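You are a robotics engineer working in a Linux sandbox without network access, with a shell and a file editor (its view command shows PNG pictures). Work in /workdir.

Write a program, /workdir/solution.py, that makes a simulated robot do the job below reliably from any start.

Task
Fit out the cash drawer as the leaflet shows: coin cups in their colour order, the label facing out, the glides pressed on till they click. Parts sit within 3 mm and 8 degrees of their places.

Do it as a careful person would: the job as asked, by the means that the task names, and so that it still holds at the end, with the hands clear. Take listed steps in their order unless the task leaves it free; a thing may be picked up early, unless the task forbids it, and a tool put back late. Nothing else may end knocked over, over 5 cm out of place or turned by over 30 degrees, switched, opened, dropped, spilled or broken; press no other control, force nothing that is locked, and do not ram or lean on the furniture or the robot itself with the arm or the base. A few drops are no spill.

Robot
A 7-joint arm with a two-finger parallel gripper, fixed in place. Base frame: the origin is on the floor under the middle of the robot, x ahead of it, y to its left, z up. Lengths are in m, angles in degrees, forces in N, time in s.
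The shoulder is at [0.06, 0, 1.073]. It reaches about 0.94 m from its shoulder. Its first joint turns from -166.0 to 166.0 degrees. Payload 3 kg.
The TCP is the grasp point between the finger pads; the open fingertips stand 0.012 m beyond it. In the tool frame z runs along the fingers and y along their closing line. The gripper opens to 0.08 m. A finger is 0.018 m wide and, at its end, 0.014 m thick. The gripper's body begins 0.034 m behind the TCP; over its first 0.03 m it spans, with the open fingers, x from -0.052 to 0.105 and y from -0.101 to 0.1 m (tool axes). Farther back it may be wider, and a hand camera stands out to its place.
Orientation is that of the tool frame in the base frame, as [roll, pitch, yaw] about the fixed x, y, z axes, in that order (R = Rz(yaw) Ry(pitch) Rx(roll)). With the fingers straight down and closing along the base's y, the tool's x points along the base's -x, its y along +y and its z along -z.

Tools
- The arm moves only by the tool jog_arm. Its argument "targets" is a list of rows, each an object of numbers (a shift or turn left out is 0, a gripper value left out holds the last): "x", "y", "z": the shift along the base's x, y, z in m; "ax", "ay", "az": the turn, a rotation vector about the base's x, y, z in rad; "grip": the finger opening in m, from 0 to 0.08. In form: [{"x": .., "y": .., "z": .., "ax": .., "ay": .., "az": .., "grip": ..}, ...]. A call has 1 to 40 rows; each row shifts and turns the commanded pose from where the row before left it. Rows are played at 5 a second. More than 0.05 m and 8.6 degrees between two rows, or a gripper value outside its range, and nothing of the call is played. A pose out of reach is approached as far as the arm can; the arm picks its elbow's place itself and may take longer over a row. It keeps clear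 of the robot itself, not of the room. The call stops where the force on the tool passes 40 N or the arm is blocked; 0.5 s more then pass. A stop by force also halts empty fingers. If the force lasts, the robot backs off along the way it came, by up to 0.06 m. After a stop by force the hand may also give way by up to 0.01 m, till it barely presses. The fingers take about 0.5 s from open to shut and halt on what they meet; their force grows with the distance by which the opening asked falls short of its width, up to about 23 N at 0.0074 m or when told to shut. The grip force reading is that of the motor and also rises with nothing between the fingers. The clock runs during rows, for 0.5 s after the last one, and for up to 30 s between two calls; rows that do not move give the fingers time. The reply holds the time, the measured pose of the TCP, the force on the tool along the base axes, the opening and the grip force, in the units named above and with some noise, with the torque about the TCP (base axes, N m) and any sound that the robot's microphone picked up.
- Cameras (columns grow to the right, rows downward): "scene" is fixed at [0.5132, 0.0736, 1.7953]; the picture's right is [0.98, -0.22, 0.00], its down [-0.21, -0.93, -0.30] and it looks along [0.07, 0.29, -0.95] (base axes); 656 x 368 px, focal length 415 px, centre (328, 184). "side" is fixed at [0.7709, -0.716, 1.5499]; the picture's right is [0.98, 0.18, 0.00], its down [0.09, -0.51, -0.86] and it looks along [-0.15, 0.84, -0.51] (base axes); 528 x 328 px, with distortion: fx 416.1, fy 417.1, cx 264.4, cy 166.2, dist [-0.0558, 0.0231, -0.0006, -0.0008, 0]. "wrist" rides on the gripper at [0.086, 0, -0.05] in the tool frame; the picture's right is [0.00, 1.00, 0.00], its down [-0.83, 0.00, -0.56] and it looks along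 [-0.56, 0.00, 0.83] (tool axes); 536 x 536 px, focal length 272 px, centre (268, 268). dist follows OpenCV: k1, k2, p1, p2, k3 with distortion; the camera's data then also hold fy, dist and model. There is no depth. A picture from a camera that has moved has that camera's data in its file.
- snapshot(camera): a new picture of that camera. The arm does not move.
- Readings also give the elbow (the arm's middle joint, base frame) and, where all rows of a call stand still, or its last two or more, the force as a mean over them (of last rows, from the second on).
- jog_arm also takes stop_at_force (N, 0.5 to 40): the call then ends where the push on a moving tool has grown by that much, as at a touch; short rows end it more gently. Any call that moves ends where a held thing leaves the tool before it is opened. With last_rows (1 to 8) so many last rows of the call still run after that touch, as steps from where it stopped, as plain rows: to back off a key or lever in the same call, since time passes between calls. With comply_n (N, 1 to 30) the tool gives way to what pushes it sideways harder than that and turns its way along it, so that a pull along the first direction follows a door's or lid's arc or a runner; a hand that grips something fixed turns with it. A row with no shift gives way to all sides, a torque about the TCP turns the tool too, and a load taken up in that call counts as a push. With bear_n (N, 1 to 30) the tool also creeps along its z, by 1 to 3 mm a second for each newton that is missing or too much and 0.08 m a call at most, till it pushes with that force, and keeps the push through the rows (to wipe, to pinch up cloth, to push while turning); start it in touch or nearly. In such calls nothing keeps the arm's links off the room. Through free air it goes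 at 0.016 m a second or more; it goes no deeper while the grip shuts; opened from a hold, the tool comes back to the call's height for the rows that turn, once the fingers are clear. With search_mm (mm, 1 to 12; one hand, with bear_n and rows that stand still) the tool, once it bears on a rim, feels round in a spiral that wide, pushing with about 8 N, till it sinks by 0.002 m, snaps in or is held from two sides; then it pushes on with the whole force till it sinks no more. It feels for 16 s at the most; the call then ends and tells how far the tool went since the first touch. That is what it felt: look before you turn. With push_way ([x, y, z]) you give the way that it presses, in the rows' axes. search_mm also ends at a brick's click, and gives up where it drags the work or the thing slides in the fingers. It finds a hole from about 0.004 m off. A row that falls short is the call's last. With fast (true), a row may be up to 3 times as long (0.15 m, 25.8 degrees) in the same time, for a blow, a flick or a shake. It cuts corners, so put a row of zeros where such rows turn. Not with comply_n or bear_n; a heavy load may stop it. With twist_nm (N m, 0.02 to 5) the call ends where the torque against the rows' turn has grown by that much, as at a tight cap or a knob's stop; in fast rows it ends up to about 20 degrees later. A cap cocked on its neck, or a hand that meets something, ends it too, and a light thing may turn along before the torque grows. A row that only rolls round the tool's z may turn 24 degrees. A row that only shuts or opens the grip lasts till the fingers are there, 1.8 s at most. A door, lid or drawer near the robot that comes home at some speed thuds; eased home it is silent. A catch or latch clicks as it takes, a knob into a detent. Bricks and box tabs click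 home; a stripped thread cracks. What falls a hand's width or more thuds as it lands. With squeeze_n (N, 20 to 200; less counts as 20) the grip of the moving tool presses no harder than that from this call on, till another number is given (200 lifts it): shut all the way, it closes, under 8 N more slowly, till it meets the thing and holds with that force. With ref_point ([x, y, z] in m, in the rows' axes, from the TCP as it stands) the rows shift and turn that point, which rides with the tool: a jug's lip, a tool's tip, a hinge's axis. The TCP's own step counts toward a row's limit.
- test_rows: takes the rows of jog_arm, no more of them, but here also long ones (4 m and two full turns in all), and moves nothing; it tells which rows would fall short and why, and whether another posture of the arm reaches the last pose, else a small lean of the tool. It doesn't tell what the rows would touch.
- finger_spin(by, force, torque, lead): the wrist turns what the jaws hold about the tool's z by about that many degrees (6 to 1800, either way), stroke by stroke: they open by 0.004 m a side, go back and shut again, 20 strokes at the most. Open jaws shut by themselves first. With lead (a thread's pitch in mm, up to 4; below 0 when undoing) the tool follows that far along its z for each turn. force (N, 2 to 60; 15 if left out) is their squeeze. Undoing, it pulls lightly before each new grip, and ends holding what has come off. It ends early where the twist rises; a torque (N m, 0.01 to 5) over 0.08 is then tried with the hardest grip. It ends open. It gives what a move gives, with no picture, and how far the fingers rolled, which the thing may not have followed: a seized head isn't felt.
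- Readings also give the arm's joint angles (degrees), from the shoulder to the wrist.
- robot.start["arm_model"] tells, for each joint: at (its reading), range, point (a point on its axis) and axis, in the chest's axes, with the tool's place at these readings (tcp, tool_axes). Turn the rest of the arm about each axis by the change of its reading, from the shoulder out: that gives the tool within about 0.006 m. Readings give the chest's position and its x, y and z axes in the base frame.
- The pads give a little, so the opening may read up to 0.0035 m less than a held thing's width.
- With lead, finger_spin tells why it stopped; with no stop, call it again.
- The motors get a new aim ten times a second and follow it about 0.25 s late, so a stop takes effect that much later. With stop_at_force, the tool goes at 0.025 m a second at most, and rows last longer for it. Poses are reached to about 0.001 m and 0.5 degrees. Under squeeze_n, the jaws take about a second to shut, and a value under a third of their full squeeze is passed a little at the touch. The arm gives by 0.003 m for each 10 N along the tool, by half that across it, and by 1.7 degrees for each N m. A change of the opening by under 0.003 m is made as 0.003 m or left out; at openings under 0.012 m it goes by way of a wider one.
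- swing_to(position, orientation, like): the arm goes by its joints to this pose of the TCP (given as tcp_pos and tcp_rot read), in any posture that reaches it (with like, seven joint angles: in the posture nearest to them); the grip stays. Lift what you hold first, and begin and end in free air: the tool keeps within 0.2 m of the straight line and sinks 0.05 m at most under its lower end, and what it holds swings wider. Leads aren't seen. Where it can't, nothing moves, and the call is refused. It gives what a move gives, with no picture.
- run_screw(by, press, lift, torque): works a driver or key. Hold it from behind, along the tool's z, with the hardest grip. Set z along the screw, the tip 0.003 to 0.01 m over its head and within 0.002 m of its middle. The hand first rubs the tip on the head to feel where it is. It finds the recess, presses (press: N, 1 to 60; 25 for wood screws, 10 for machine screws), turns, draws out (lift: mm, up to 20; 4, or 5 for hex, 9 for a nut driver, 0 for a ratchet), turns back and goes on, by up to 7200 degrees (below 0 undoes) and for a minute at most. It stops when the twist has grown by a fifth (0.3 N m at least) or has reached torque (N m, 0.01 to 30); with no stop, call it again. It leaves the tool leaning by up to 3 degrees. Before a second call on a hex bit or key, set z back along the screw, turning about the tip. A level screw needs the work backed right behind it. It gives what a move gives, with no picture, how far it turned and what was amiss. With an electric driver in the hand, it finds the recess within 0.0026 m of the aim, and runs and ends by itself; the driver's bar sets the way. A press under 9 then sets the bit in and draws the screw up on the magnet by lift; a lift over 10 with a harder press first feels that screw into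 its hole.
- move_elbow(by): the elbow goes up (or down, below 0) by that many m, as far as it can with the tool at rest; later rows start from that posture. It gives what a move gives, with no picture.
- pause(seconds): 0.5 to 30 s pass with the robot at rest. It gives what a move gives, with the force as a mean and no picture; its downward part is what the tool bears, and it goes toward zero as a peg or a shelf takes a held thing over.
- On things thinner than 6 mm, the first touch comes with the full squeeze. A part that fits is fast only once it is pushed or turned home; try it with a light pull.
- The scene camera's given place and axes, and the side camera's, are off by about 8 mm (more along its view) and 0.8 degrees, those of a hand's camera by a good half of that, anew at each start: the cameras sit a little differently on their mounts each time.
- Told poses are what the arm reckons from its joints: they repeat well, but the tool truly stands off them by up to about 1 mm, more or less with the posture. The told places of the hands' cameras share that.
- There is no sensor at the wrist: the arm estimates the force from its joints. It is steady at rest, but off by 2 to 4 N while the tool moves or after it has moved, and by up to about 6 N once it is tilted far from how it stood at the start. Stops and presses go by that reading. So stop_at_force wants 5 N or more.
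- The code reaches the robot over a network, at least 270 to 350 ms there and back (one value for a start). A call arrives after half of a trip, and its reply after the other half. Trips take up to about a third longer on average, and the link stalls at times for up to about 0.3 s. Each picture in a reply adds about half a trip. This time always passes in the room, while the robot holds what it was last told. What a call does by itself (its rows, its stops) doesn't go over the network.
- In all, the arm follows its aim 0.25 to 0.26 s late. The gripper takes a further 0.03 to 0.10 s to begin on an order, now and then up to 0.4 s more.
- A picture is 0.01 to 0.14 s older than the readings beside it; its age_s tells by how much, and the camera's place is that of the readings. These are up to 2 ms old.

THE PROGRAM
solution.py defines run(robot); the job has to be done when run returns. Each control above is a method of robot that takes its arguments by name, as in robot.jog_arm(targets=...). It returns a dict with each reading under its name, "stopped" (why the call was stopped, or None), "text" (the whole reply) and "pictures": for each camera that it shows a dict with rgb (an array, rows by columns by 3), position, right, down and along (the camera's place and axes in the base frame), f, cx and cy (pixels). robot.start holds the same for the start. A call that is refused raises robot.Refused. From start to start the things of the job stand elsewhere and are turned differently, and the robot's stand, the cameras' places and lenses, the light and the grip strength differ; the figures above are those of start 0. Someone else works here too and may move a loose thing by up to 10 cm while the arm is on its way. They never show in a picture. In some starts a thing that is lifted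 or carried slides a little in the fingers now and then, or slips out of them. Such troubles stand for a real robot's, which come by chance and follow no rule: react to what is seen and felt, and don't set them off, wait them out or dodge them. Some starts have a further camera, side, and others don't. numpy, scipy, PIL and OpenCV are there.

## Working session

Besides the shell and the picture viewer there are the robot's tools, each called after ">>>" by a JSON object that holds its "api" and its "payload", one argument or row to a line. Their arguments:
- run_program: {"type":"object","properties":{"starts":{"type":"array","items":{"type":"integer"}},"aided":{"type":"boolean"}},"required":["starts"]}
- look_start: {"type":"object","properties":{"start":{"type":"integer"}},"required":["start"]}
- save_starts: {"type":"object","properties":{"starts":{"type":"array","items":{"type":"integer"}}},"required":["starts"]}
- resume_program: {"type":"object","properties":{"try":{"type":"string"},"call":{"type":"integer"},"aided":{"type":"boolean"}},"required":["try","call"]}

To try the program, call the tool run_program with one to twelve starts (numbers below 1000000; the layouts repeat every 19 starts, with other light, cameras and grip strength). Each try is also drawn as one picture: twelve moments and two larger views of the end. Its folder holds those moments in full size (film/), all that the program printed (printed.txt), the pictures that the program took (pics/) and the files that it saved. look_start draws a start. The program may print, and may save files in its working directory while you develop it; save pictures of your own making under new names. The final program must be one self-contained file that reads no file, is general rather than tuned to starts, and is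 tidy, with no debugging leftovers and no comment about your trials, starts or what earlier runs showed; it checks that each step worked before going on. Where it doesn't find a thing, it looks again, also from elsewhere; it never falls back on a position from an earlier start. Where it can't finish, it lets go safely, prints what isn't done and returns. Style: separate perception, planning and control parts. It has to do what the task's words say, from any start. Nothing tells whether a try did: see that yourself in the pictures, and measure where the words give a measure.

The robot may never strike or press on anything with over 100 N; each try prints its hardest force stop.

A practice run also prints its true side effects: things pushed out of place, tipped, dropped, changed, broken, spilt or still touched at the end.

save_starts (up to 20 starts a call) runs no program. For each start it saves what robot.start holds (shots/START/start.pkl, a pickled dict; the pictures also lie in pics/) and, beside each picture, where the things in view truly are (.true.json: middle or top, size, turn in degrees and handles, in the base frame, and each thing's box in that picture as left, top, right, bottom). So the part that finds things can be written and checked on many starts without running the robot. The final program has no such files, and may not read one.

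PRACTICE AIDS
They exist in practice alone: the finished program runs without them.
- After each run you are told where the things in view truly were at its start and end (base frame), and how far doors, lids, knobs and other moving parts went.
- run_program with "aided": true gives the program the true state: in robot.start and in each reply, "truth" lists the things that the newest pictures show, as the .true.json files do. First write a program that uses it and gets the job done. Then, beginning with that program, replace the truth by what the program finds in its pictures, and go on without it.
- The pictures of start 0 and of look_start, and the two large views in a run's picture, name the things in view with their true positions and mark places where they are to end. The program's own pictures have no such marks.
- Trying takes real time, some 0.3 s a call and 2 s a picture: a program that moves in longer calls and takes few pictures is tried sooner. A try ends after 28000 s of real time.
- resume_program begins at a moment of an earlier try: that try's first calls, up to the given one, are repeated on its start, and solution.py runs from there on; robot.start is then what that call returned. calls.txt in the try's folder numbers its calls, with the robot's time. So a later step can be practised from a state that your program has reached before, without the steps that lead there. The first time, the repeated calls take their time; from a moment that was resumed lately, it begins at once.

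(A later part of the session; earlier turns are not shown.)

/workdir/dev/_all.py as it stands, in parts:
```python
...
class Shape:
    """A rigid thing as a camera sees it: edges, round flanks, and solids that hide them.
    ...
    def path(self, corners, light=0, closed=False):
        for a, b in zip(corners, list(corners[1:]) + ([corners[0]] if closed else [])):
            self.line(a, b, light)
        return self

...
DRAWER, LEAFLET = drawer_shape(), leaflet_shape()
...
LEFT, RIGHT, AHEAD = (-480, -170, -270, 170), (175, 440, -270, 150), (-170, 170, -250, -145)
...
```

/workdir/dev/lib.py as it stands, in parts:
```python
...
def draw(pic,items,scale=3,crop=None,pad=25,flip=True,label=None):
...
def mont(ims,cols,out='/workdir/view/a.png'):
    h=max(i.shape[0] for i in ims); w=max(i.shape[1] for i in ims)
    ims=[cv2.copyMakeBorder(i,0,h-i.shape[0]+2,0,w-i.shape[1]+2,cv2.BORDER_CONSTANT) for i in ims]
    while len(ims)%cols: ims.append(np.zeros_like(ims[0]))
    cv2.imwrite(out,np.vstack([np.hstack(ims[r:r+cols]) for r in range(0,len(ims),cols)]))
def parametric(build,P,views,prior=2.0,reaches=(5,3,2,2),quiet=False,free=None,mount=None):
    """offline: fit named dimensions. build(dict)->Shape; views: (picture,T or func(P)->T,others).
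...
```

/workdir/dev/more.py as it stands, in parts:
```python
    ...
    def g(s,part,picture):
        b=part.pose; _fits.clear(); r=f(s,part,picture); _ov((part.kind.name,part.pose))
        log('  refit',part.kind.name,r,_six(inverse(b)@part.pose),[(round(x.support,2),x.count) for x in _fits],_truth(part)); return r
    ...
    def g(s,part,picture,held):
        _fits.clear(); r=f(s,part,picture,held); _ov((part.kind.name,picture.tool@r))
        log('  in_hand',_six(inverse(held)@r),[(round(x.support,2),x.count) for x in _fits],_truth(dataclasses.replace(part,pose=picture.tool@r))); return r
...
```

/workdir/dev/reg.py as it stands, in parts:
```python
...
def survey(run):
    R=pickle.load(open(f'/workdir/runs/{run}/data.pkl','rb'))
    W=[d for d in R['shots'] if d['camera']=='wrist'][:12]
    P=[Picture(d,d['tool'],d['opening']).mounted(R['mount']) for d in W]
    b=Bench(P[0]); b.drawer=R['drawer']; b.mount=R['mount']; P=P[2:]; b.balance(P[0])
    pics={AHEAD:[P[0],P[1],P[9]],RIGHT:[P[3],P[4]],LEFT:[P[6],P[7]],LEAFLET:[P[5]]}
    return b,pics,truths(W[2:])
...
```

>>> {"api": "run_program", "payload": {
  "starts": [1,7],
  "aided": true
}}

```text
start 1: the program ran to its end; ended at 3762 s after 1488 calls; force stops 0; side effects: cd glide1 on the floor; cd glide3 on the floor; picture: runs/025_start1/film.png
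truly, at the start (base frame, m): long divider middle [0.271, 0.655, 0.767], turned 45.0 degrees; cross divider middle [0.354, 0.569, 0.767], turned 45.0 degrees; cross divider middle [0.326, 0.598, 0.767], turned 45.0 degrees; cross divider middle [0.298, 0.626, 0.767], turned 45.0 degrees; yellow coin cup middle [0.697, 0.275, 0.775], turned -45.0 degrees; note weight middle [0.653, 0.12, 0.77], turned 50.0 degrees; red coin cup middle [0.576, 0.175, 0.775], turned -39.0 degrees; note weight middle [0.714, 0.15, 0.77], turned 38.0 degrees; green coin cup middle [0.752, 0.336, 0.775], turned -53.0 degrees; note weight middle [0.755, 0.195, 0.77], turned 48.0 degrees; blue coin cup middle [0.641, 0.212, 0.775], turned -46.0 degrees; note weight middle [0.819, 0.256, 0.77], turned 45.0 degrees; drawer lock middle [0.481, 0.241, 0.767], turned -45.0 degrees; drawer pull middle [0.401, 0.316, 0.759], turned -45.0 degrees; cash label middle [0.327, 0.398, 0.764], turned -45.0 degrees; drawer glide middle [0.202, 0.632, 0.764], turned -173.0 degrees
truly, at the end (base frame, m): long divider middle [0.51, 0.426, 0.768], turned -44.0 degrees; cross divider middle [0.492, 0.51, 0.768], turned 45.0 degrees; cross divider middle [0.543, 0.46, 0.768], turned 46.0 degrees; cross divider middle [0.594, 0.409, 0.768], turned 45.0 degrees; yellow coin cup middle [0.414, 0.484, 0.769], turned -45.0 degrees; note weight middle [0.605, 0.471, 0.764], turned -44.0 degrees; red coin cup middle [0.466, 0.433, 0.769], turned -45.0 degrees; note weight middle [0.502, 0.573, 0.764], turned -45.0 degrees; green coin cup middle [0.773, 0.377, 0.771], turned -16.0 degrees; note weight middle [0.554, 0.522, 0.764], turned -44.0 degrees; blue coin cup middle [0.568, 0.331, 0.769], turned 135.0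 degrees; note weight middle [0.823, 0.272, 0.75], turned 152.0 degrees; drawer lock middle [0.528, 0.316, 0.785], turned -45.0 degrees; drawer pull middle [0.444, 0.358, 0.772], turned -45.0 degrees; cash label middle [0.391, 0.436, 0.778], turned -45.0 degrees; drawer glide middle [0.489, 0.626, 0.799], turned 168.0 degrees
LOST note weight no note weight was found
LOST coin cup the fingers missed the coin cup
LOST glide no glide was found
LOST glide no glide was found
Not fitted: 1 coin cup.

start 7: the program ran to its end; ended at 5530 s after 2102 calls; force stops 0; side effects: none; picture: runs/025_start7/film.png
truly, at the start (base frame, m): long divider middle [0.235, 0.549, 0.767], turned 45.0 degrees; cross divider middle [0.319, 0.463, 0.767], turned 45.0 degrees; cross divider middle [0.291, 0.491, 0.767], turned 45.0 degrees; cross divider middle [0.262, 0.52, 0.767], turned 45.0 degrees; yellow coin cup middle [0.645, 0.182, 0.775], turned 55.0 degrees; note weight middle [0.626, -0.003, 0.77], turned 43.0 degrees; red coin cup middle [0.568, 0.072, 0.775], turned -42.0 degrees; note weight middle [0.67, 0.041, 0.77], turned -140.0 degrees; green coin cup middle [0.713, 0.221, 0.775], turned -45.0 degrees; note weight middle [0.708, 0.122, 0.77], turned 56.0 degrees; blue coin cup middle [0.61, 0.117, 0.775], turned -45.0 degrees; note weight middle [0.783, 0.15, 0.77], turned 45.0 degrees; drawer lock middle [0.446, 0.135, 0.767], turned -45.0 degrees; drawer pull middle [0.366, 0.21, 0.759], turned -45.0 degrees; cash label middle [0.292, 0.292, 0.764], turned -45.0 degrees; drawer glide middle [0.166, 0.527, 0.764], turned 26.0 degrees
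truly, at the end (base frame, m): long divider middle [0.475, 0.318, 0.768], turned -45.0 degrees; cross divider middle [0.457, 0.403, 0.768], turned 45.0 degrees; cross divider middle [0.508, 0.352, 0.768], turned 45.0 degrees; cross divider middle [0.559, 0.301, 0.768], turned 45.0 degrees; yellow coin cup middle [0.379, 0.376, 0.769], turned 135.0 degrees; note weight middle [0.448, 0.467, 0.764], turned -32.0 degrees; red coin cup middle [0.431, 0.325, 0.769], turned -45.0 degrees; note weight middle [0.468, 0.465, 0.767], turned -45.0 degrees; green coin cup middle [0.481, 0.275, 0.769], turned -45.0 degrees; note weight middle [0.57, 0.363, 0.764], turned -45.0 degrees; blue coin cup middle [0.532, 0.224, 0.769], turned -45.0 degrees; note weight middle [0.518, 0.414, 0.764], turned -45.0 degrees; drawer lock middle [0.344, 0.428, 0.751], turned 48.0 degrees; drawer pull middle [0.408, 0.251, 0.772], turned -45.0 degrees; cash label middle [0.355, 0.329, 0.778], turned -45.0 degrees; drawer glide middle [0.455, 0.518, 0.799], turned 6.0 degrees
LOST note weight the note weight can't be gripped where it is
LOST lock the fallen lock can't be gripped where it lies
LOST glide the fingers met something over the glide
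Not fitted: 1 note weight, 1 lock, 1 glide.
```

```bash
cd /workdir; for s in 1 7; do echo == $s; grep -E "RESULT" runs/025_start$s/log.txt | cut -c1-70 | awk '{printf "%s; ", $0}' | sed 's/RESULT //g'; echo; done; grep -nE "DROPPED|RESULT|TRACES|LYING|RIGHTING|SETBACK in (sight|take|righting|lower|stopover)|left the tool" runs/025_start1/log.txt | awk '/DROPPED note/{c++} c>0' | cut -c1-150 | head -70
```

```text
== 1
ok long divider False 23; ok cross divider False 24; ok cross divider False 23; ok cross divider False 23; ok note weight True 64; ok note weight True 53; ok note weight True 81; LOST note weight True no note weight was found 145; ok coin cup True 56; ok coin cup True 53; LOST coin cup True the fingers missed the coin cup 253; ok coin cup True 86; ok lock True 57; ok label False 26; ok pull False 35; ok glide True 56; ok glide True 84; LOST glide True no glide was found 176; LOST glide True no glide was found 126; 
== 7
ok long divider False 23; ok cross divider False 23; ok cross divider False 23; ok cross divider False 23; ok note weight True 168; ok note weight True 106; ok note weight True 120; LOST note weight True the note weight can't be gripped where it; ok coin cup True 54; ok coin cup True 53; ok coin cup True 53; ok coin cup True 53; LOST lock True the fallen lock can't be gripped where it lies 3; ok label False 24; ok pull False 34; ok glide True 67; ok glide True 60; ok glide True 139; LOST glide True the fingers met something over the glide 245; 
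174:  DROPPED note weight [ 284. -164.  101.] row 2 of 28
175:  SETBACK in lower injected
184:  TRACES [('brass', [200, -27, 16]), ('brass', [284, -156, 47]), ('brass', [275, -27, 27])]
191:  LYING note weight pics 26 [202. -16.  14.] tilt 89 0.52 87 est-true [-121.78   18.81  -46.86] tilt 0
198:  LYING note weight pics 29 [ 284. -157.   32.] tilt 0 0.96 447 est-true [-0.62 -0.25  0.53] tilt 0
227:RESULT ok note weight True 64
240:  DROPPED note weight [285. -31. 119.] row 4 of 23
241:  SETBACK in lower injected
250:  TRACES [('brass', [296, -45, 39]), ('brass', [199, -15, 21])]
257:  LYING note weight pics 39 [298. -45.  32.] tilt 0 0.97 452 est-true [-0.15  0.03  0.56] tilt 0
285:RESULT ok note weight True 53
298:  DROPPED note weight [248.  59. 120.] row 6 of 18
299:  SETBACK in lower injected
308:  TRACES [('brass', [201, -18, 15])]
315:  LYING note weight pics 49 [202. -18.  13.] tilt 96 0.56 104 est-true [-117.46  -80.24  -28.16] tilt 163
323:  TRACES [('brass', [274, -18, 25]), ('brass', [201, -16, 37])]
330:  LYING note weight pics 55 [251. -21.  11.] tilt 60 0.8 49 est-true [-94.76 -84.83 -27.4 ] tilt 163
337:  LYING note weight pics 58 [209. -18.  19.] tilt 120 0.44 69 est-true [-113.76  -65.22   33.58] tilt 163
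366:RESULT ok note weight True 81
374:  TRACES [('brass', [198, -17, 15])]
381:  LYING note weight pics 67 [202. -15.  13.] tilt 96 0.55 120 est-true [-117.83  -78.03  -28.3 ] tilt 163
389:  TRACES [('brass', [273, -19, 23]), ('brass', [201, -17, 38])]
396:  LYING note weight pics 73 [256. -21.  19.] tilt 36 0.56 45 est-true [-99.48 -91.14 -10.92] tilt 163
403:  LYING note weight pics 76 [204. -17.  15.] tilt 116 0.49 89 est-true [-125.33  -99.34  -24.37] tilt 163
411:  TRACES [('brass', [197, -11, 16])]
418:  LYING note weight pics 82 [202. -19.  13.] tilt 92 0.66 110 est-true [-116.19  -87.8   -28.22] tilt 163
426:  TRACES [('brass', [200, -28, 16])]
433:  LYING note weight pics 88 [202. -13.  13.] tilt 85 0.59 97 est-true [-116.55  -77.94  -27.47] tilt 163
441:  TRACES [('brass', [200, -14, 33])]
448:  LYING note weight pics 94 [202. -17.  13.] tilt 95 0.57 116 est-true [-117.72  -80.02  -27.8 ] tilt 163
456:  TRACES []
464:  TRACES [('brass', [274, -22, 20]), ('brass', [202, -30, 27])]
471:  LYING note weight pics 103 [257. -22.   6.] tilt 127 0.61 69 est-true [ -73.56 -107.86   22.13] tilt 163
478:  LYING note weight pics 106 [203. -14.  11.] tilt 72 0.53 103 est-true [-126.42  -72.12  -30.59] tilt 163
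486:  TRACES []
488:RESULT LOST note weight True no note weight was found 145
503:  DROPPED coin cup [239. -21. 122.] row 3 of 22
504:  SETBACK in lower injected
513:  TRACES [('yellow', [234, -10, 48]), ('yellow', [261, -18, 16]), ('yellow', [222, -8, 11]), ('yellow', [262, -32, 57])]
520:  LYING coin cup pics 116 [243. -16.  29.] tilt 0 0.93 599 est-true [-0.42  0.29 -0.29] tilt 0
550:RESULT ok coin cup True 56
563:  DROPPED coin cup [ 206. -169.  122.] row 4 of 18
564:  SETBACK in lower injected
573:  TRACES [('red', [215, -178, 34]), ('red', [253, -179, 17]), ('red', [241, -177, 63]), ('red', [220, -199, 5])]
580:  LYING coin cup pics 126 [ 233. -178.   29.] tilt 0 0.94 602 est-true [0.27 0.12 0.09] tilt 0
608:RESULT ok coin cup True 53
618:  TRACES [('green', [172, 34, 62])]
625:  LYING coin cup pics 135 [187.  41.  33.] tilt 101 0.64 195 est-true [-2.16  3.53 -3.01] tilt 14
627:  RIGHTING coin cup tilt 101 at [-20. -12.  17.] w 33.4 leans 24 48 left 92 [320. -46.  33.]
634:  SETBACK in take the fingers met something over the coin cup
643:  TRACES [('green', [184, 39, 34]), ('green', [192, 46, 68]), ('green', [197, 60, 9]), ('green', [167, 27, 5])]
650:  LYING coin cup pics 141 [184.  43.  27.] tilt 12 0.94 407 est-true [-0.35  0.22 -0.54] tilt 12
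652:  RIGHTING coin cup tilt 12 at [19. -0. 25.] w 44 leans 16 4 left 3 [251.  -6.  38.]
664:  DROPPED coin cup [200.  48. 122.] row 4 of 12
673:  TRACES [('green', [203, 96, 25]), ('green', [227, 97, 61]), ('green', [239, 110, 17])]
680:  LYING coin cup pics 147 [220. 100.  32.] tilt 107 0.94 358 est-true [-0.83  0.21 -0.03] tilt 106
682:  RIGHTING coin cup tilt 107 at [ 0. 10. 20.] w 60 leans 16 36 left 87 [308.  53.  49.]
691:  SETBACK in take the fingers missed the coin cup
700:  TRACES [('green', [205, 96, 31]), ('green', [238, 112, 44]), ('green', [234, 105, 7]), ('green', [211, 99, 69])]
707:  LYING coin cup pics 153 [221. 100.  32.] tilt 106 0.96 368 est-true [-0.35  0.42 -0.28] tilt 106
709:  RIGHTING coin cup tilt 106 at [-0. 10. 20.] w 60 leans 16 36 left 86 [308.  53.  49.]
718:  SETBACK in take the fingers missed the coin cup
727:  TRACES [('green', [206, 96, 27]), ('green', [239, 111, 43]), ('green', [210, 99, 67]), ('green', [237, 108, 6])]
734:  LYING coin cup pics 159 [221. 100.  32.] tilt 105 0.94 361 est-true [-0.49 -0.4   0.08] tilt 105
736:  RIGHTING coin cup tilt 105 at [ 0. 10. 20.] w 60 leans 16 36 left 85 [308.  53.  49.]
745:  SETBACK in take the fingers missed the coin cup
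754:  TRACES [('green', [206, 94, 26]), ('green', [238, 111, 42]), ('green', [210, 100, 67]), ('green', [233, 113, 6])]
761:  LYING coin cup pics 165 [222. 100.  32.] tilt 105 0.94 362 est-true [-0.39 -0.39  0.1 ] tilt 105
763:  RIGHTING coin cup tilt 105 at [ 0. 10. 20.] w 60 leans 16 36 left 85 [308.  53.  49.]
772:  SETBACK in take the fingers missed the coin cup
```

```bash
cd /workdir && cat dev/v.py; python dev/v.py 025_start1 4 400 47 48 49 50 53 54 153 154
```

```text
from lib import *
# v.py run cols size idx[:x0,y0,x1,y1]...  (-o overlay of the model as it stood at the next picture)
a=sys.argv[1:]; ov='-o' in a; a=[x for x in a if x!='-o']
R,P=load_run(a[0]); ims=[]
for f in a[3:]:
    crop=None
    if ':' in f: f,c=f.split(':'); crop=tuple(int(x) for x in c.split(','))
    i=int(f); p=P[i]; items=[]
    if ov:
        items=p.d.get('overlay') 
        items=[(DRAWER if n=='drawer' else KIND[n].shape,T) for n,T in items] if items else [(DRAWER,R['drawer'])]
    ims.append(draw(p,items,scale=int(a[2]),crop=crop or (0,0,*p.size),flip=p.tool is not None,label=i))
mont(ims,int(a[1]))
```

View /workdir/view/a.png

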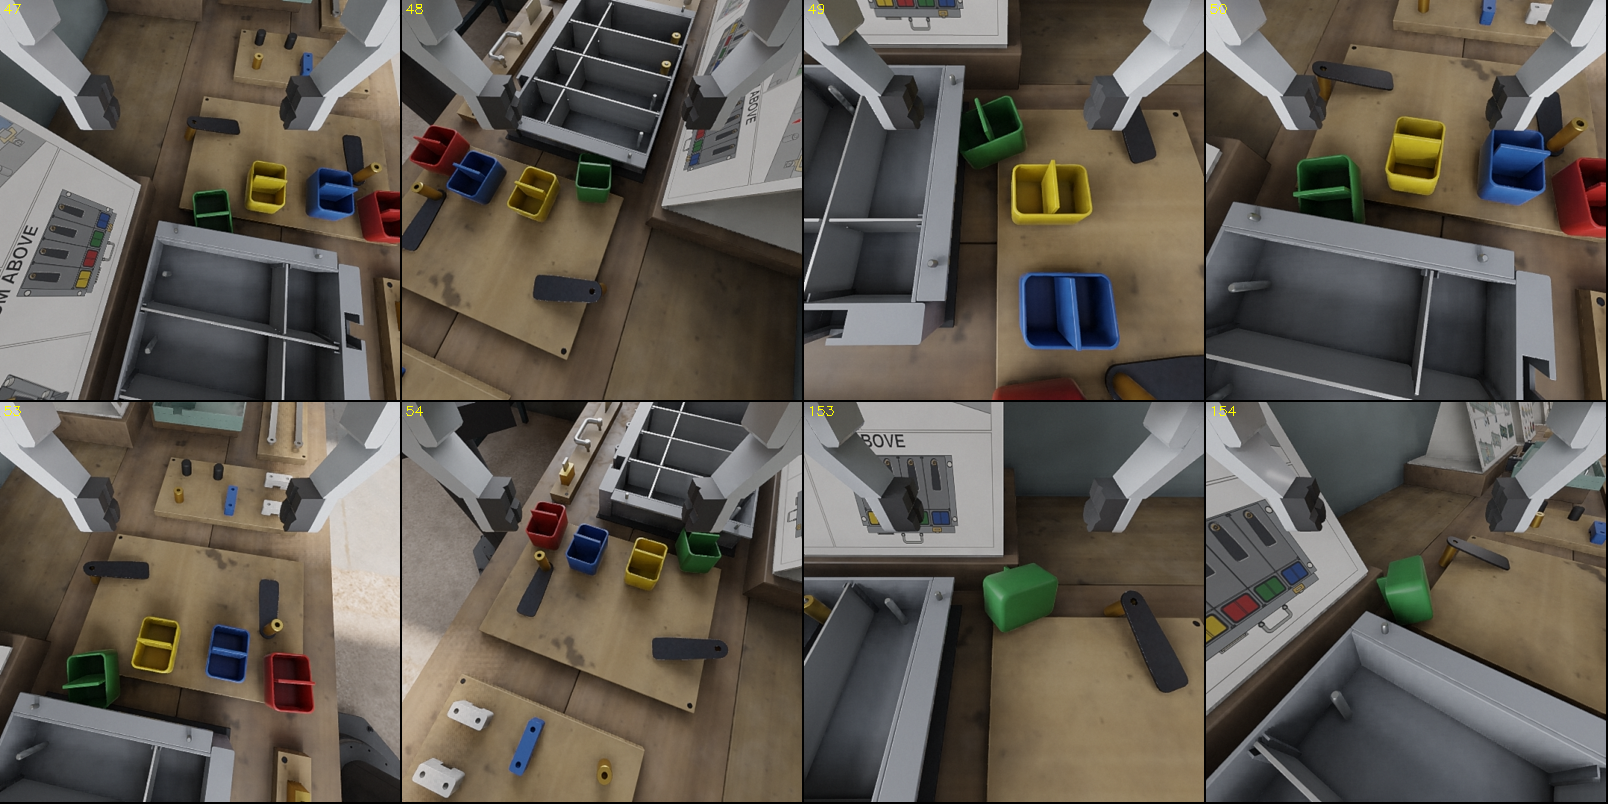

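```bash
cd /workdir && for f in runs/0{15,16,17,19,23,24,25}*/log.txt; do awk -v f=$f '/TAKEN/{t=$0} /left the tool/{print f, substr(t,9,60), "|", substr($0,1,75)}' $f; done | sed 's/runs\///; s/\/log.txt//; s/  */ /g' | cut -c1-170; grep -nE "DROPPED|RESULT|TRACES|LYING|RIGHTING|SETBACK in (sight|take|righting|lower|stopover)|left the tool" runs/025_start1/log.txt | grep -v injected | awk '/DROPPED glide/{c++} c>0' | cut -c1-130 | head -50
```

```text
015_start22 glide None [-377. -103.38 18. -0. -0. -0. ] | [467] jog_arm 32 [ 6.33 28.57 93.65] F [-3.1, 1.9, -1.2] op 0.0 stopped in
015_start4 coin cup red [ 238.2 -167.1 11.83 0. 0. -0.2 | [322] jog_arm 5 [238.91 51.56 69.66] F [0.4, -1.0, 0.9] op 0.0 stopped i
019_start15 note weight None [ 302.91 -170.09 12.82 -0. -0. | [146] jog_arm 29 [ 303.25 -169.74 68.51] F [1.4, -1.0, -0.3] op 0.0 stop
019_start15 lock None [ 110.67 -194.81 4.93 0. 0. -0.06] | [390] jog_arm 9 [ 99.23 -146.86 133.11] F [1.0, -0.7, 0.1] op 0.0 stoppe
024_start16 note weight brass [302.33 -13.32 12.3 -0. -0. 89.58 | [187] jog_arm 19 [302.83 -12.98 113.23] F [-0.5, -0.4, 1.6] op 0.0 stopped
024_start17 coin cup red [ 232.82 -165.57 12.01 0. -0. 2. | [253] jog_arm 19 [ 168.54 -143.81 121.67] F [0.5, -0.4, 1.6] op 0.0 stopp
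024_start18 note weight brass [295.43 -24.94 12.32 0. -0. 86.44 | [187] jog_arm 19 [246.38 -4.46 118.86] F [-0.4, -2.6, 1.8] op 0.0 stopped
1095:  DROPPED glide [-247. -191.  105.] row 3 of 19
1105:  TRACES []
1113:  TRACES []
1143:RESULT ok glide True 56
1151:  TRACES []
1159:  TRACES []
1174:  DROPPED glide [-230.  -13.  105.] row 10 of 31
1184:  TRACES [('white', [-319, -43, 36])]
1191:  LYING glide pics 235 [-320.  -42.   26.] tilt 88 0.95 190 est-true [-163.09 -123.15  -32.98] tilt 0
1199:  TRACES []
1229:RESULT ok glide True 84
1237:  TRACES [('white', [159, -81, 60])]
1244:  LYING glide pics 246 [153. -90.  57.] tilt 89 0.58 97 est-true [ 309.86 -170.41   -2.22] tilt 0
1252:  TRACES [('white', [-157, -112, 52])]
1259:  LYING glide pics 252 [-154.  -93.   58.] tilt 96 0.54 98 est-true [   2.57 -173.74   -1.54] tilt 0
1261:  RIGHTING glide tilt 88 at [-7.  0.  6.] w 16 leans 48 28 left 12 [-337.  -58.   33.]
1273:  DROPPED glide [-332.  -54.  102.] row 11 of 16
1282:  TRACES [('white', [-156, -113, 52])]
1289:  LYING glide pics 258 [-155.  -94.   54.] tilt 92 0.52 68 est-true [   1.4  -174.54   -5.09] tilt 0
1297:  TRACES []
1305:  TRACES [('white', [-155, -114, 50])]
1312:  LYING glide pics 267 [-143. -108.   35.] tilt 95 0.71 5 est-true [  13.41 -188.7   -24.73] tilt 0
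1320:  TRACES []
1328:  TRACES []
1336:  TRACES [('white', [-149, -86, 62]), ('white', [-149, 94, 62])]
1343:  LYING glide pics 279 [-155.  -92.   55.] tilt 90 0.58 89 est-true [   1.45 -173.16   -4.6 ] tilt 0
1350:  LYING glide pics 282 [-159.   95.   54.] tilt 71 0.7 112 est-true [-1.94 14.25 -5.09] tilt 0
1358:  TRACES [('white', [162, -93, 62])]
1365:  LYING glide pics 288 [155. -90.  54.] tilt 95 0.68 77 est-true [ 311.91 -170.49   -5.6 ] tilt 0
1373:  TRACES [('white', [162, -84, 60])]
1380:  LYING glide pics 294 [155. -90.  54.] tilt 91 0.6 79 est-true [ 311.67 -170.45   -5.46] tilt 0
1382:RESULT LOST glide True no glide was found 176
1390:  TRACES []
1398:  TRACES [('white', [-156, -113, 53])]
1405:  LYING glide pics 303 [-155.  -93.   54.] tilt 98 0.57 78 est-true [   1.36 -173.31   -4.98] tilt 0
1413:  TRACES [('white', [162, -92, 62])]
1420:  LYING glide pics 309 [155. -90.  54.] tilt 95 0.64 87 est-true [ 311.83 -170.69   -4.91] tilt 0
1428:  TRACES []
1436:  TRACES [('white', [160, -84, 61])]
1443:  LYING glide pics 318 [155. -90.  54.] tilt 92 0.64 85 est-true [ 311.79 -170.57   -5.43] tilt 0
1451:  TRACES [('white', [-150, -87, 62]), ('white', [-148, 93, 62])]
1458:  LYING glide pics 324 [-157.  -92.   51.] tilt 91 0.59 59 est-true [  -0.34 -173.03   -8.78] tilt 0
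1465:  LYING glide pics 327 [-157.   80.   60.] tilt 0 0.88 84 est-true [-0.27 -0.45  0.21] tilt 0
1473:  TRACES [('white', [-155, -115, 51])]
1480:  LYING glide pics 333 [-141. -112.   36.] tilt 87 0.0 0 est-true [  15.79 -192.73  -23.35] tilt 0
1488:  TRACES []
1490:RESULT LOST glide True no glide was found 126
```

```bash
cd /workdir && grep -nE "DROPPED|RESULT|LYING|RIGHTING|SETBACK in (sight|take|righting|lower|stopover|fetch)|left the tool" runs/025_start7/log.txt | grep -v injected | awk '/DROPPED note/{c++} c>0' | sed 's/  */ /g; s/note weight/W/; s/SETBACK in//' | cut -c1-110 | awk '!/glide/' | head -75
```

```text
175: DROPPED W [-108. 84. 102.] row 28 of 28
192: LYING W pics 26 [-130. 72. 25.] tilt 0 0.68 208 est-true [-18.72 2.44 -1.5 ] tilt 0
194:  fetch the W can't be gripped where it is
209: LYING W pics 32 [-131. 72. 25.] tilt 0 0.91 358 est-true [ 1.52 0.68 -1.47] tilt 0
211:  fetch the W can't be gripped where it is
234: LYING W pics 41 [ 367. -108. 31.] tilt 0 0.96 442 est-true [ 1.11 -0.76 -1.44] tilt 0
236:  fetch the W can't be gripped where it is
251: LYING W pics 47 [273. -28. 31.] tilt 0 0.97 448 est-true [ 1.62 -0.75 -1.03] tilt 0
253:  fetch the W can't be gripped where it is
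268: LYING W pics 53 [305. 51. 32.] tilt 0 0.97 450 est-true [ 1.28 -0.41 -0.98] tilt 0
270:  fetch the W can't be gripped where it is
293: LYING W pics 62 [231. -4. 26.] tilt 161 0.63 81 est-true [-68.84 -15.58 -5.05] tilt 0
322:RESULT ok W True 168
337: LYING W pics 71 [-136. 72. 26.] tilt 18 0.61 152 est-true [ 6.78 5.6 -6.82] tilt 0
352: DROPPED W [145. 19. 119.] row 10 of 21
369: LYING W pics 78 [163. 13. 73.] tilt 6 0.86 391 est-true [ 1.15 -0.22 -1.68] tilt 5
371: RIGHTING W tilt 6 at [ 0. -0. 33.] w 14 leans 32 28 left 2 [ 302. -166. 46.]
399: LYING W pics 84 [ 305. -166. 32.] tilt 0 0.94 437 est-true [ 1.39 -0.53 -0.96] tilt 0
429:RESULT ok W True 106
430:  fetch the W can't be gripped where it is
446: LYING W pics 93 [-136. 72. 26.] tilt 19 0.57 143 est-true [ 1.48 2.8 -5.84] tilt 0
461: LYING W pics 99 [227. -9. 17.] tilt 98 0.67 61 est-true [-75.7 129.69 16.74] tilt 0
476: DROPPED W [ 317. -155. 119.] row 4 of 9
496: LYING W pics 106 [ 317. -176. 32.] tilt 0 0.94 434 est-true [ 1.01 -1.18 -0.65] tilt 0
555:RESULT ok W True 120
570: LYING W pics 120 [-151. 73. 36.] tilt 169 0.66 86 est-true [-25.16 0.98 16.91] tilt 0
585: LYING W pics 126 [230. -17. 12.] tilt 96 0.61 54 est-true [195.84 -64.86 -45.45] tilt 0
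600: LYING W pics 132 [-136. 72. 27.] tilt 18 0.62 147 est-true [-11.77 48.36 -6.52] tilt 2
602:  righting the fallen W can't be gripped where it lies
617: LYING W pics 138 [-131. 72. 25.] tilt 0 0.84 256 est-true [ 2.12 -0.15 -1.24] tilt 0
619:  fetch the W can't be gripped where it is
634: LYING W pics 144 [-134. 72. 16.] tilt 0 0.52 135 est-true [ 1.44 38.03 -13.2 ] tilt 2
657: LYING W pics 153 [-138. 72. 28.] tilt 24 0.6 128 est-true [ 7.13 8.92 -8.88] tilt 0
680: LYING W pics 162 [-131. 72. 25.] tilt 0 0.85 266 est-true [ 2.11 -0.13 -0.99] tilt 0
682:  fetch the W can't be gripped where it is
697: LYING W pics 168 [-135. 72. 26.] tilt 14 0.66 160 est-true [-6.12 45.13 -8.18] tilt 2
712: LYING W pics 174 [231. -13. 22.] tilt 75 0.84 41 est-true [187.86 -76.3 -33.24] tilt 0
727: LYING W pics 180 [-131. 71. 25.] tilt 0 0.87 263 est-true [ 1.91 -0.24 -1.09] tilt 0
729:  fetch the W can't be gripped where it is
744: LYING W pics 186 [-136. 72. 26.] tilt 17 0.62 166 est-true [ 3.66 24.96 -12.52] tilt 2
759: LYING W pics 192 [233. -17. 29.] tilt 48 0.68 69 est-true [185.23 -51.73 -20. ] tilt 0
774: LYING W pics 198 [-131. 72. 25.] tilt 0 0.88 248 est-true [ 1.76 -0.17 -1.24] tilt 0
776:  fetch the W can't be gripped where it is
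791: LYING W pics 204 [-131. 72. 25.] tilt 0 0.67 183 est-true [-2.69 45.59 -4.4 ] tilt 2
793:  fetch the W can't be gripped where it is
808: LYING W pics 210 [-136. 72. 27.] tilt 18 0.63 152 est-true [-30.71 52.2 -0.25] tilt 2
810:  righting the fallen W can't be gripped where it lies
825: LYING W pics 216 [-136. 72. 26.] tilt 18 0.64 158 est-true [ -0.55 36.77 -10.98] tilt 2
840: LYING W pics 222 [222. -7. 15.] tilt 41 0.84 48 est-true [183.77 -83.4 -32.49] tilt 0
855: LYING W pics 228 [-131. 71. 25.] tilt 0 0.89 249 est-true [ 1.89 -0.25 -1.02] tilt 0
857:  fetch the W can't be gripped where it is
872: LYING W pics 234 [-136. 72. 27.] tilt 18 0.61 163 est-true [ 1.25 2.78 -4.95] tilt 0
895: LYING W pics 243 [-135. 73. 26.] tilt 17 0.59 145 est-true [ 1.39 3.89 -7.29] tilt 0
918: LYING W pics 252 [-131. 72. 25.] tilt 0 0.86 265 est-true [ 2.03 -0.06 -1.46] tilt 0
920:  fetch the W can't be gripped where it is
935: LYING W pics 258 [-136. 72. 27.] tilt 18 0.61 165 est-true [ 3.4 15.59 -12.46] tilt 2
950: LYING W pics 264 [224. -2. 18.] tilt 0 0.5 29 est-true [191.75 -87.3 -8. ] tilt 0
965: LYING W pics 270 [-131. 72. 26.] tilt 0 0.87 246 est-true [ 2.12 -0.14 -0.84] tilt 0
967:  fetch the W can't be gripped where it is
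968:RESULT LOST W True the note weight can't be gripped where it is 478
983: DROPPED coin cup [179. -29. 122.] row 5 of 21
1000: LYING coin cup pics 277 [211. -9. 29.] tilt 0 0.98 626 est-true [ 0.6 -0.56 -1.8 ] tilt 0
1028:RESULT ok coin cup True 54
1041: DROPPED coin cup [ 241. -156. 122.] row 3 of 19
1058: LYING coin cup pics 287 [ 243. -152. 29.] tilt 0 0.94 603 est-true [ 1.07 -0.04 -1.78] tilt 0
1086:RESULT ok coin cup True 53
1099: DROPPED coin cup [222. 43. 123.] row 4 of 16
1116: LYING coin cup pics 297 [233. 56. 29.] tilt 0 0.96 618 est-true [ 1.58 -0.67 -1.76] tilt 0
1144:RESULT ok coin cup True 53
1157: DROPPED coin cup [238. -94. 122.] row 3 of 11
1174: LYING coin cup pics 307 [240. -94. 29.] tilt 0 0.94 603 est-true [ 0.81 0.06 -1.64] tilt 0
1202:RESULT ok coin cup True 53
1215: DROPPED lock [ 106. -178. 132.] row 4 of 9
1232: LYING lock pics 317 [ 109. -229. 15.] tilt 115 0.91 268 est-true [ 1.26 -0.8 -1.04] tilt 114
1234: RIGHTING lock tilt 115 at [ 0. 0. 10.] w 30 leans 16 48 left 51 [-216. -54. 33.]
```

```bash
cd /workdir && grep -nE "DROPPED|RESULT|LYING|RIGHTING|SETBACK in (sight|take|righting|lower|stopover|fetch)|left the tool" runs/025_start7/log.txt | grep -v injected | awk '/DROPPED lock/{c++} c>0' | sed 's/  */ /g; s/note weight/W/; s/SETBACK in//; s/est-true.*\]//' | cut -c1-100 | head -90
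```

```text
1215: DROPPED lock [ 106. -178. 132.] row 4 of 9
1232: LYING lock pics 317 [ 109. -229. 15.] tilt 115 0.91 268  tilt 114
1234: RIGHTING lock tilt 115 at [ 0. 0. 10.] w 30 leans 16 48 left 51 [-216. -54. 33.]
1241:  take the fingers met something over the lock
1257: LYING lock pics 323 [ 109. -229. 15.] tilt 115 0.94 277  tilt 114
1259: RIGHTING lock tilt 115 at [ 0. 0. 10.] w 30 leans 16 48 left 51 [-216. -54. 33.]
1266:  take the fingers met something over the lock
1282: LYING lock pics 329 [ 109. -229. 15.] tilt 115 0.92 272  tilt 114
1284: RIGHTING lock tilt 115 at [-0. 0. 10.] w 30 leans 16 48 left 51 [-216. -54. 33.]
1291:  take the fingers met something over the lock
1307: LYING lock pics 335 [ 109. -229. 15.] tilt 115 0.92 272  tilt 114
1309: RIGHTING lock tilt 115 at [ 0. 0. 10.] w 30 leans 16 48 left 51 [-216. -54. 33.]
1316:  take the fingers met something over the lock
1332: LYING lock pics 341 [ 109. -229. 15.] tilt 115 0.94 277  tilt 114
1334: RIGHTING lock tilt 115 at [-0. 0. 10.] w 30 leans 16 48 left 51 [-216. -54. 33.]
1341:  take the fingers met something over the lock
1357: LYING lock pics 347 [ 109. -229. 15.] tilt 115 0.92 270  tilt 114
1359: RIGHTING lock tilt 115 at [-0. 0. 10.] w 30 leans 16 48 left 51 [-216. -54. 33.]
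1366:  take the fingers met something over the lock
1382: LYING lock pics 353 [ 109. -229. 15.] tilt 115 0.92 271  tilt 114
1384: RIGHTING lock tilt 115 at [-0. 0. 10.] w 30 leans 16 48 left 51 [-216. -54. 33.]
1413: LYING lock pics 359 [-164. -62. 12.] tilt 101 0.88 304  tilt 98
1436: LYING lock pics 368 [-165. -61. 11.] tilt 99 0.9 314  tilt 98
1443: LYING lock pics 371 [-172. -61. 30.] tilt 170 0.84 107  tilt 98
1445:  righting the fallen lock can't be gripped where it lies
1460: LYING lock pics 377 [-165. -61. 10.] tilt 98 0.86 288  tilt 98
1483: LYING lock pics 386 [-164. -61. 12.] tilt 103 0.92 330  tilt 98
1490: LYING lock pics 389 [-176. -63. 46.] tilt 90 0.62 223  tilt 98
1492:  righting the fallen lock can't be gripped where it lies
1493:RESULT LOST lock True the fallen lock can't be gripped where it lies 311
1524:RESULT ok label False 24
1529:  sight the pull is not where it was
1530:  fetch the pull is not where it was
1565:RESULT ok pull False 34
1579: DROPPED glide [-254. -181. 104.] row 3 of 18
1596: LYING glide pics 403 [-254. -180. 24.] tilt 0 0.88 197  tilt 0
1639:RESULT ok glide True 67
1653: DROPPED glide [-362. -61. 88.] row 2 of 31
1670: LYING glide pics 412 [-372. -37. 27.] tilt 85 0.95 190  tilt 0
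1705:RESULT ok glide True 60
1706: RIGHTING glide tilt 85 at [-7. 2. 7.] w 16 leans 24 48 left 13 [-357. -55. 33.]
1718: DROPPED glide [-372. -37. 71.] row 1 of 28
1734: LYING glide pics 420 [-349. -36. 26.] tilt 180 0.94 133  tilt 0
1736: RIGHTING glide tilt 180 at [ 0. -0. -3.] w 16 leans 48 28 left 104 [-339. -59. 33.]
1764: LYING glide pics 426 [-542. -97. -12.] tilt 85 0.99 208  tilt 0
1779: LYING glide pics 432 [-542. -97. -12.] tilt 85 0.97 204  tilt 0
1786: LYING glide pics 435 [-186. -66. 7.] tilt 102 0.81 95  tilt 0
1788: RIGHTING glide tilt 102 at [-7. -0. 5.] w 16 leans 32 28 left 42 [-256. -59. 33.]
1795:  take the fingers met something over the glide
1811: LYING glide pics 441 [-188. -66. 14.] tilt 106 0.8 99  tilt 0
1842:RESULT ok glide True 139
1843: RIGHTING glide tilt 106 at [-7. -0. 4.] w 16 leans 40 28 left 38 [-256. -59. 33.]
1851:  take the fingers met something over the glide
1867: LYING glide pics 449 [-186. -65. 9.] tilt 99 0.86 94  tilt 0
1869: RIGHTING glide tilt 99 at [-7. 1. 5.] w 16 leans 32 28 left 39 [-256. -59. 33.]
1876:  take the fingers met something over the glide
1892: LYING glide pics 455 [-185. -65. 8.] tilt 99 0.85 90  tilt 0
1894: RIGHTING glide tilt 99 at [-7. 1. 5.] w 16 leans 32 28 left 39 [-256. -59. 33.]
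1901:  take the fingers met something over the glide
1917: LYING glide pics 461 [-188. -65. 14.] tilt 105 0.82 103  tilt 0
1919: RIGHTING glide tilt 105 at [-7. -0. 4.] w 16 leans 40 28 left 37 [-256. -59. 33.]
1927:  take the fingers met something over the glide
1943: LYING glide pics 467 [-185. -64. 8.] tilt 97 0.9 95  tilt 0
1945: RIGHTING glide tilt 97 at [-7. 1. 5.] w 16 leans 32 28 left 37 [-257. -59. 33.]
1952:  take the fingers met something over the glide
1968: LYING glide pics 473 [-186. -64. 10.] tilt 92 0.86 98  tilt 0
1970: RIGHTING glide tilt 92 at [-8. 0. 6.] w 16 leans 32 28 left 32 [-257. -59. 33.]
1978:  take the fingers met something over the glide
1994: LYING glide pics 479 [-186. -64. 12.] tilt 91 0.85 94  tilt 0
1996: RIGHTING glide tilt 91 at [-9. 2. 6.] w 16 leans 40 28 left 23 [-258. -61. 33.]
2004:  take the fingers met something over the glide
2020: LYING glide pics 485 [-185. -63. 11.] tilt 91 0.8 88  tilt 0
2022: RIGHTING glide tilt 91 at [-9. 1. 6.] w 16 leans 40 28 left 23 [-258. -61. 33.]
2029:  take the fingers met something over the glide
2045: LYING glide pics 491 [-186. -63. 12.] tilt 91 0.83 92  tilt 0
2047: RIGHTING glide tilt 91 at [-8. 0. 6.] w 16 leans 40 28 left 23 [-257. -60. 33.]
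2055:  take the fingers met something over the glide
2071: LYING glide pics 497 [-185. -62. 10.] tilt 92 0.86 96  tilt 0
2073: RIGHTING glide tilt 92 at [-8. -1. 6.] w 16 leans 32 28 left 32 [-257. -59. 33.]
2080:  take the fingers met something over the glide
2081:RESULT LOST glide True the fingers met something over the glide 245
```

```bash
cd /workdir && sed -n '683,691p' runs/025_start1/log.txt | cut -c1-140; cat > dev/b1.py <<'E'
from reg import *
def boards(g):
    s=Shape(4.0)
    for x0,x1,y0,y1,z in ((g.lx0,g.lx1,g.ly0,g.ly1,18),(g.rx0,g.rx1,g.ry0,g.ry1,12),(g.ax0,g.ax1,g.ay0,g.ay1,18)):
        s.path([(x0,y0,z),(x1,y0,z),(x1,y1,z),(x0,y1,z)],closed=True)
    return s
ims=[]
for run in sys.argv[1:]:
    b,pics,L=survey(run); V=[(p,b.drawer,[(DRAWER,b.drawer)]) for k in (LEFT,RIGHT,AHEAD) for p in pics[k]]
    d=parametric(boards,dict(lx0=-400,lx1=-192,ly0=-210,ly1=110,rx0=195,rx1=402,ry0=-205,ry1=92,ax0=-155,ax1=155,ay0=-212,ay1=-175),V,prior=10,reaches=(12,8,5,3,2),quiet=True)
    print(run,np.array(list(d.values())).round().astype(int))
    if len(ims)<6: ims+=[draw(pics[k][i],[(boards(type('g',(),d)),b.drawer)],.8,crop=(0,0,536,536)) for k,i in ((LEFT,0),(AHEAD,0),(RIGHT,1))]
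mont(ims,3)
E
cd dev; python b1.py 025_start1 025_start7 024_start14 024_start16 024_start17 024_start18 023_start4 023_start5 019_start8 019_start9
```

```text
[663] jog_arm 31  [217.34 106.04  95.2 ] F [-1.6, -1.0, -0.9] op 0.08 
[664] jog_arm 1  [217.13 106.39  95.4 ] F [-1.4, -1.0, -0.7] op 0.07 
[665] jog_arm 6 {'stop_at_force': 8.0} [218.54 107.1   67.8 ] F [-2.3, -1.6, 0.3] op 0.07 
[666] jog_arm 5 {'stop_at_force': 8.0} [219.25 105.55  56.4 ] F [-1.4, -1.8, -0.4] op 0.07 
[667] jog_arm 5 {'stop_at_force': 8.0} [219.18 105.48  46.7 ] F [-2.3, -2.9, -0.2] op 0.07 
[668] jog_arm 5 {'stop_at_force': 8.0} [218.61 106.04  40.1 ] F [-1.3, -2.6, -0.8] op 0.07 
[669] jog_arm 1  [218.54 106.11  40.1 ] F [-1.7, -2.4, -0.7] op 0.0632 
[670] jog_arm 1  [218.61 106.18  40.2 ] F [-1.7, -2.4, -0.7] op 0.0704 
  SETBACK in take the fingers missed the coin cup
025_start1 [-395 -195 -210  105  195  399 -204   90 -149  149 -212 -177]
025_start7 [-395 -195 -209  106  195  400 -205   89 -149  148 -213 -177]
024_start14 [-395 -195 -210  105  195  399 -205   90 -149  149 -213 -177]
024_start16 [-395 -195 -210  105  195  399 -204   90 -149  149 -212 -177]
024_start17 [-395 -195 -210  105  195  400 -204   90 -148  149 -212 -177]
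024_start18 [-395 -195 -210  105  195  399 -204   90 -149  149 -213 -177]
023_start4 [-395 -195 -210  105  196  400 -205   90 -149  148 -213 -177]
023_start5 [-395 -195 -210  105  195  399 -205   90 -149  149 -213 -177]
019_start8 [-395 -195 -210  105  195  400 -204   90 -148  149 -212 -177]
019_start9 [-395 -195 -210  105  195  400 -205   90 -149  149 -212 -177]
```

View /workdir/view/a.png

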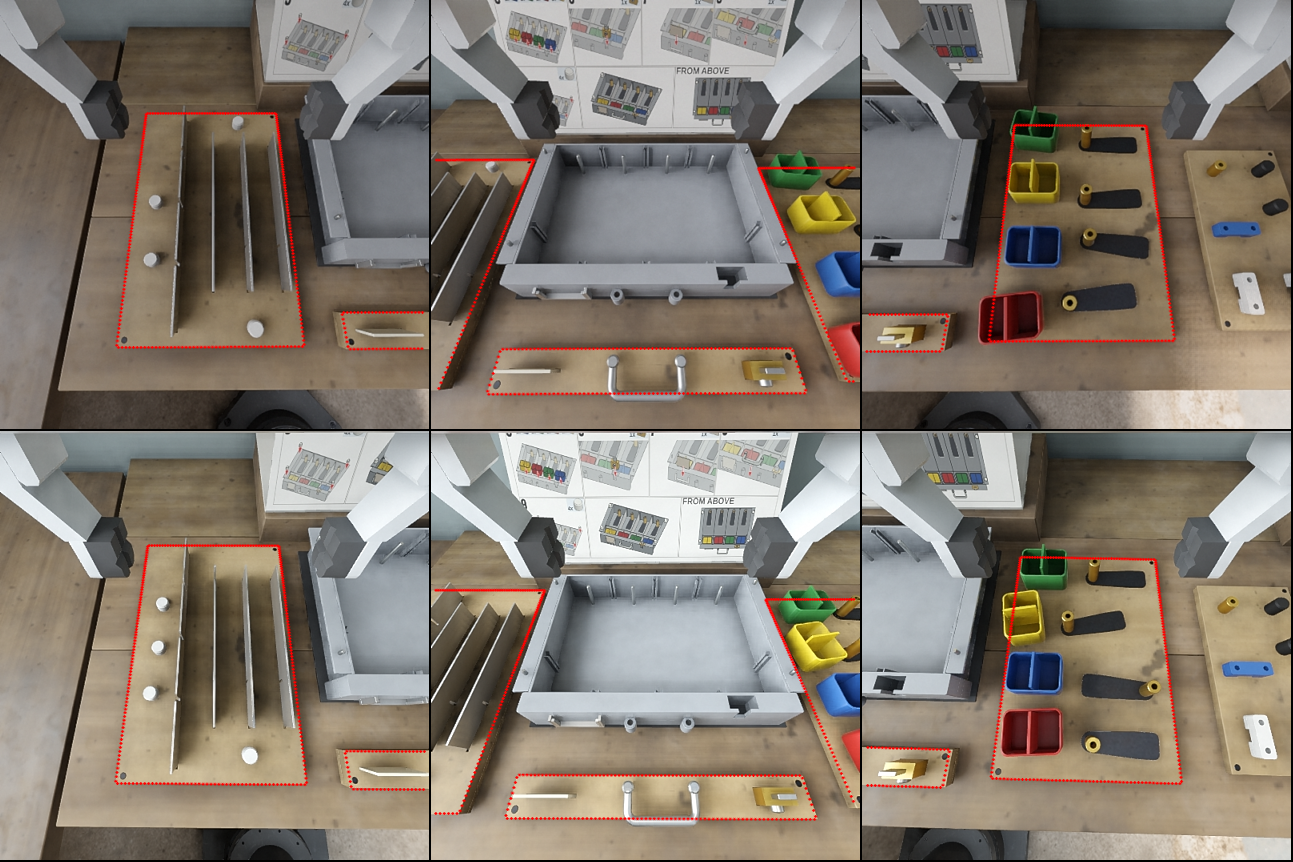

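```bash
cd /workdir && grep -n "spots\|vacate\|occupy\|\.home\|rating(" src/*.py dev/more.py | cut -c1-170
```

```text
src/47_fallen.py:6:    """The picture without the bright spots that are no longer than a glide."""
src/50_bench.py:32:        self.spots = []
src/50_bench.py:49:    def vacate(self, part):
src/50_bench.py:52:        if part.home is None or not self.in_drawer(part):
src/50_bench.py:53:            part.home = part.pose
src/50_bench.py:55:            self.spots.append(part.pose[:3, 3] + SLOT_DEPTH * Z * kind.is_long)
src/50_bench.py:57:    def occupy(self, point):
src/50_bench.py:58:        self.spots = [spot for spot in self.spots if np.linalg.norm((spot - point)[:2]) > 25]
src/60_planning.py:88:    def rating(self, T, part, least, width=None):
src/60_planning.py:112:            return self.rating(T, part, 0.5 if at_goal or goal is None else 2.0)
src/60_planning.py:123:    def free_spots(self, part):
src/60_planning.py:124:        """The spots that parts have left, the nearest to a part first."""
src/60_planning.py:125:        return sorted(self.bench.spots, key=lambda spot: np.linalg.norm(spot - part.pose[:3, 3]))
src/60_planning.py:130:        for spot in self.free_spots(part) if first else ():
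src/60_planning.py:133:                if (self.rating(T @ first[0], part, 0.5) < 8 and self.clearance(apply(T, part.kind.samples), part) > 6
src/60_planning.py:150:                    cost = self.rating(T, part, 0.5, width) + 30 * slope + 1.5 * higher
src/60_planning.py:160:            for spot, heading in itertools.product(self.free_spots(part), range(0, 360, 30)):
src/60_planning.py:164:                if self.rating(T, part, 4.0, width) < 8 and self.clearance(apply(T, body), part) > 12:
src/75_hand.py:91:        self.bench.vacate(part)
src/75_hand.py:180:        self.bench.occupy(at[:3, 3])
src/75_hand.py:201:                if tilt_of(self.part.home) > 10 or self.part.fallen:
src/75_hand.py:203:                self.set_down(self.part.home)
```

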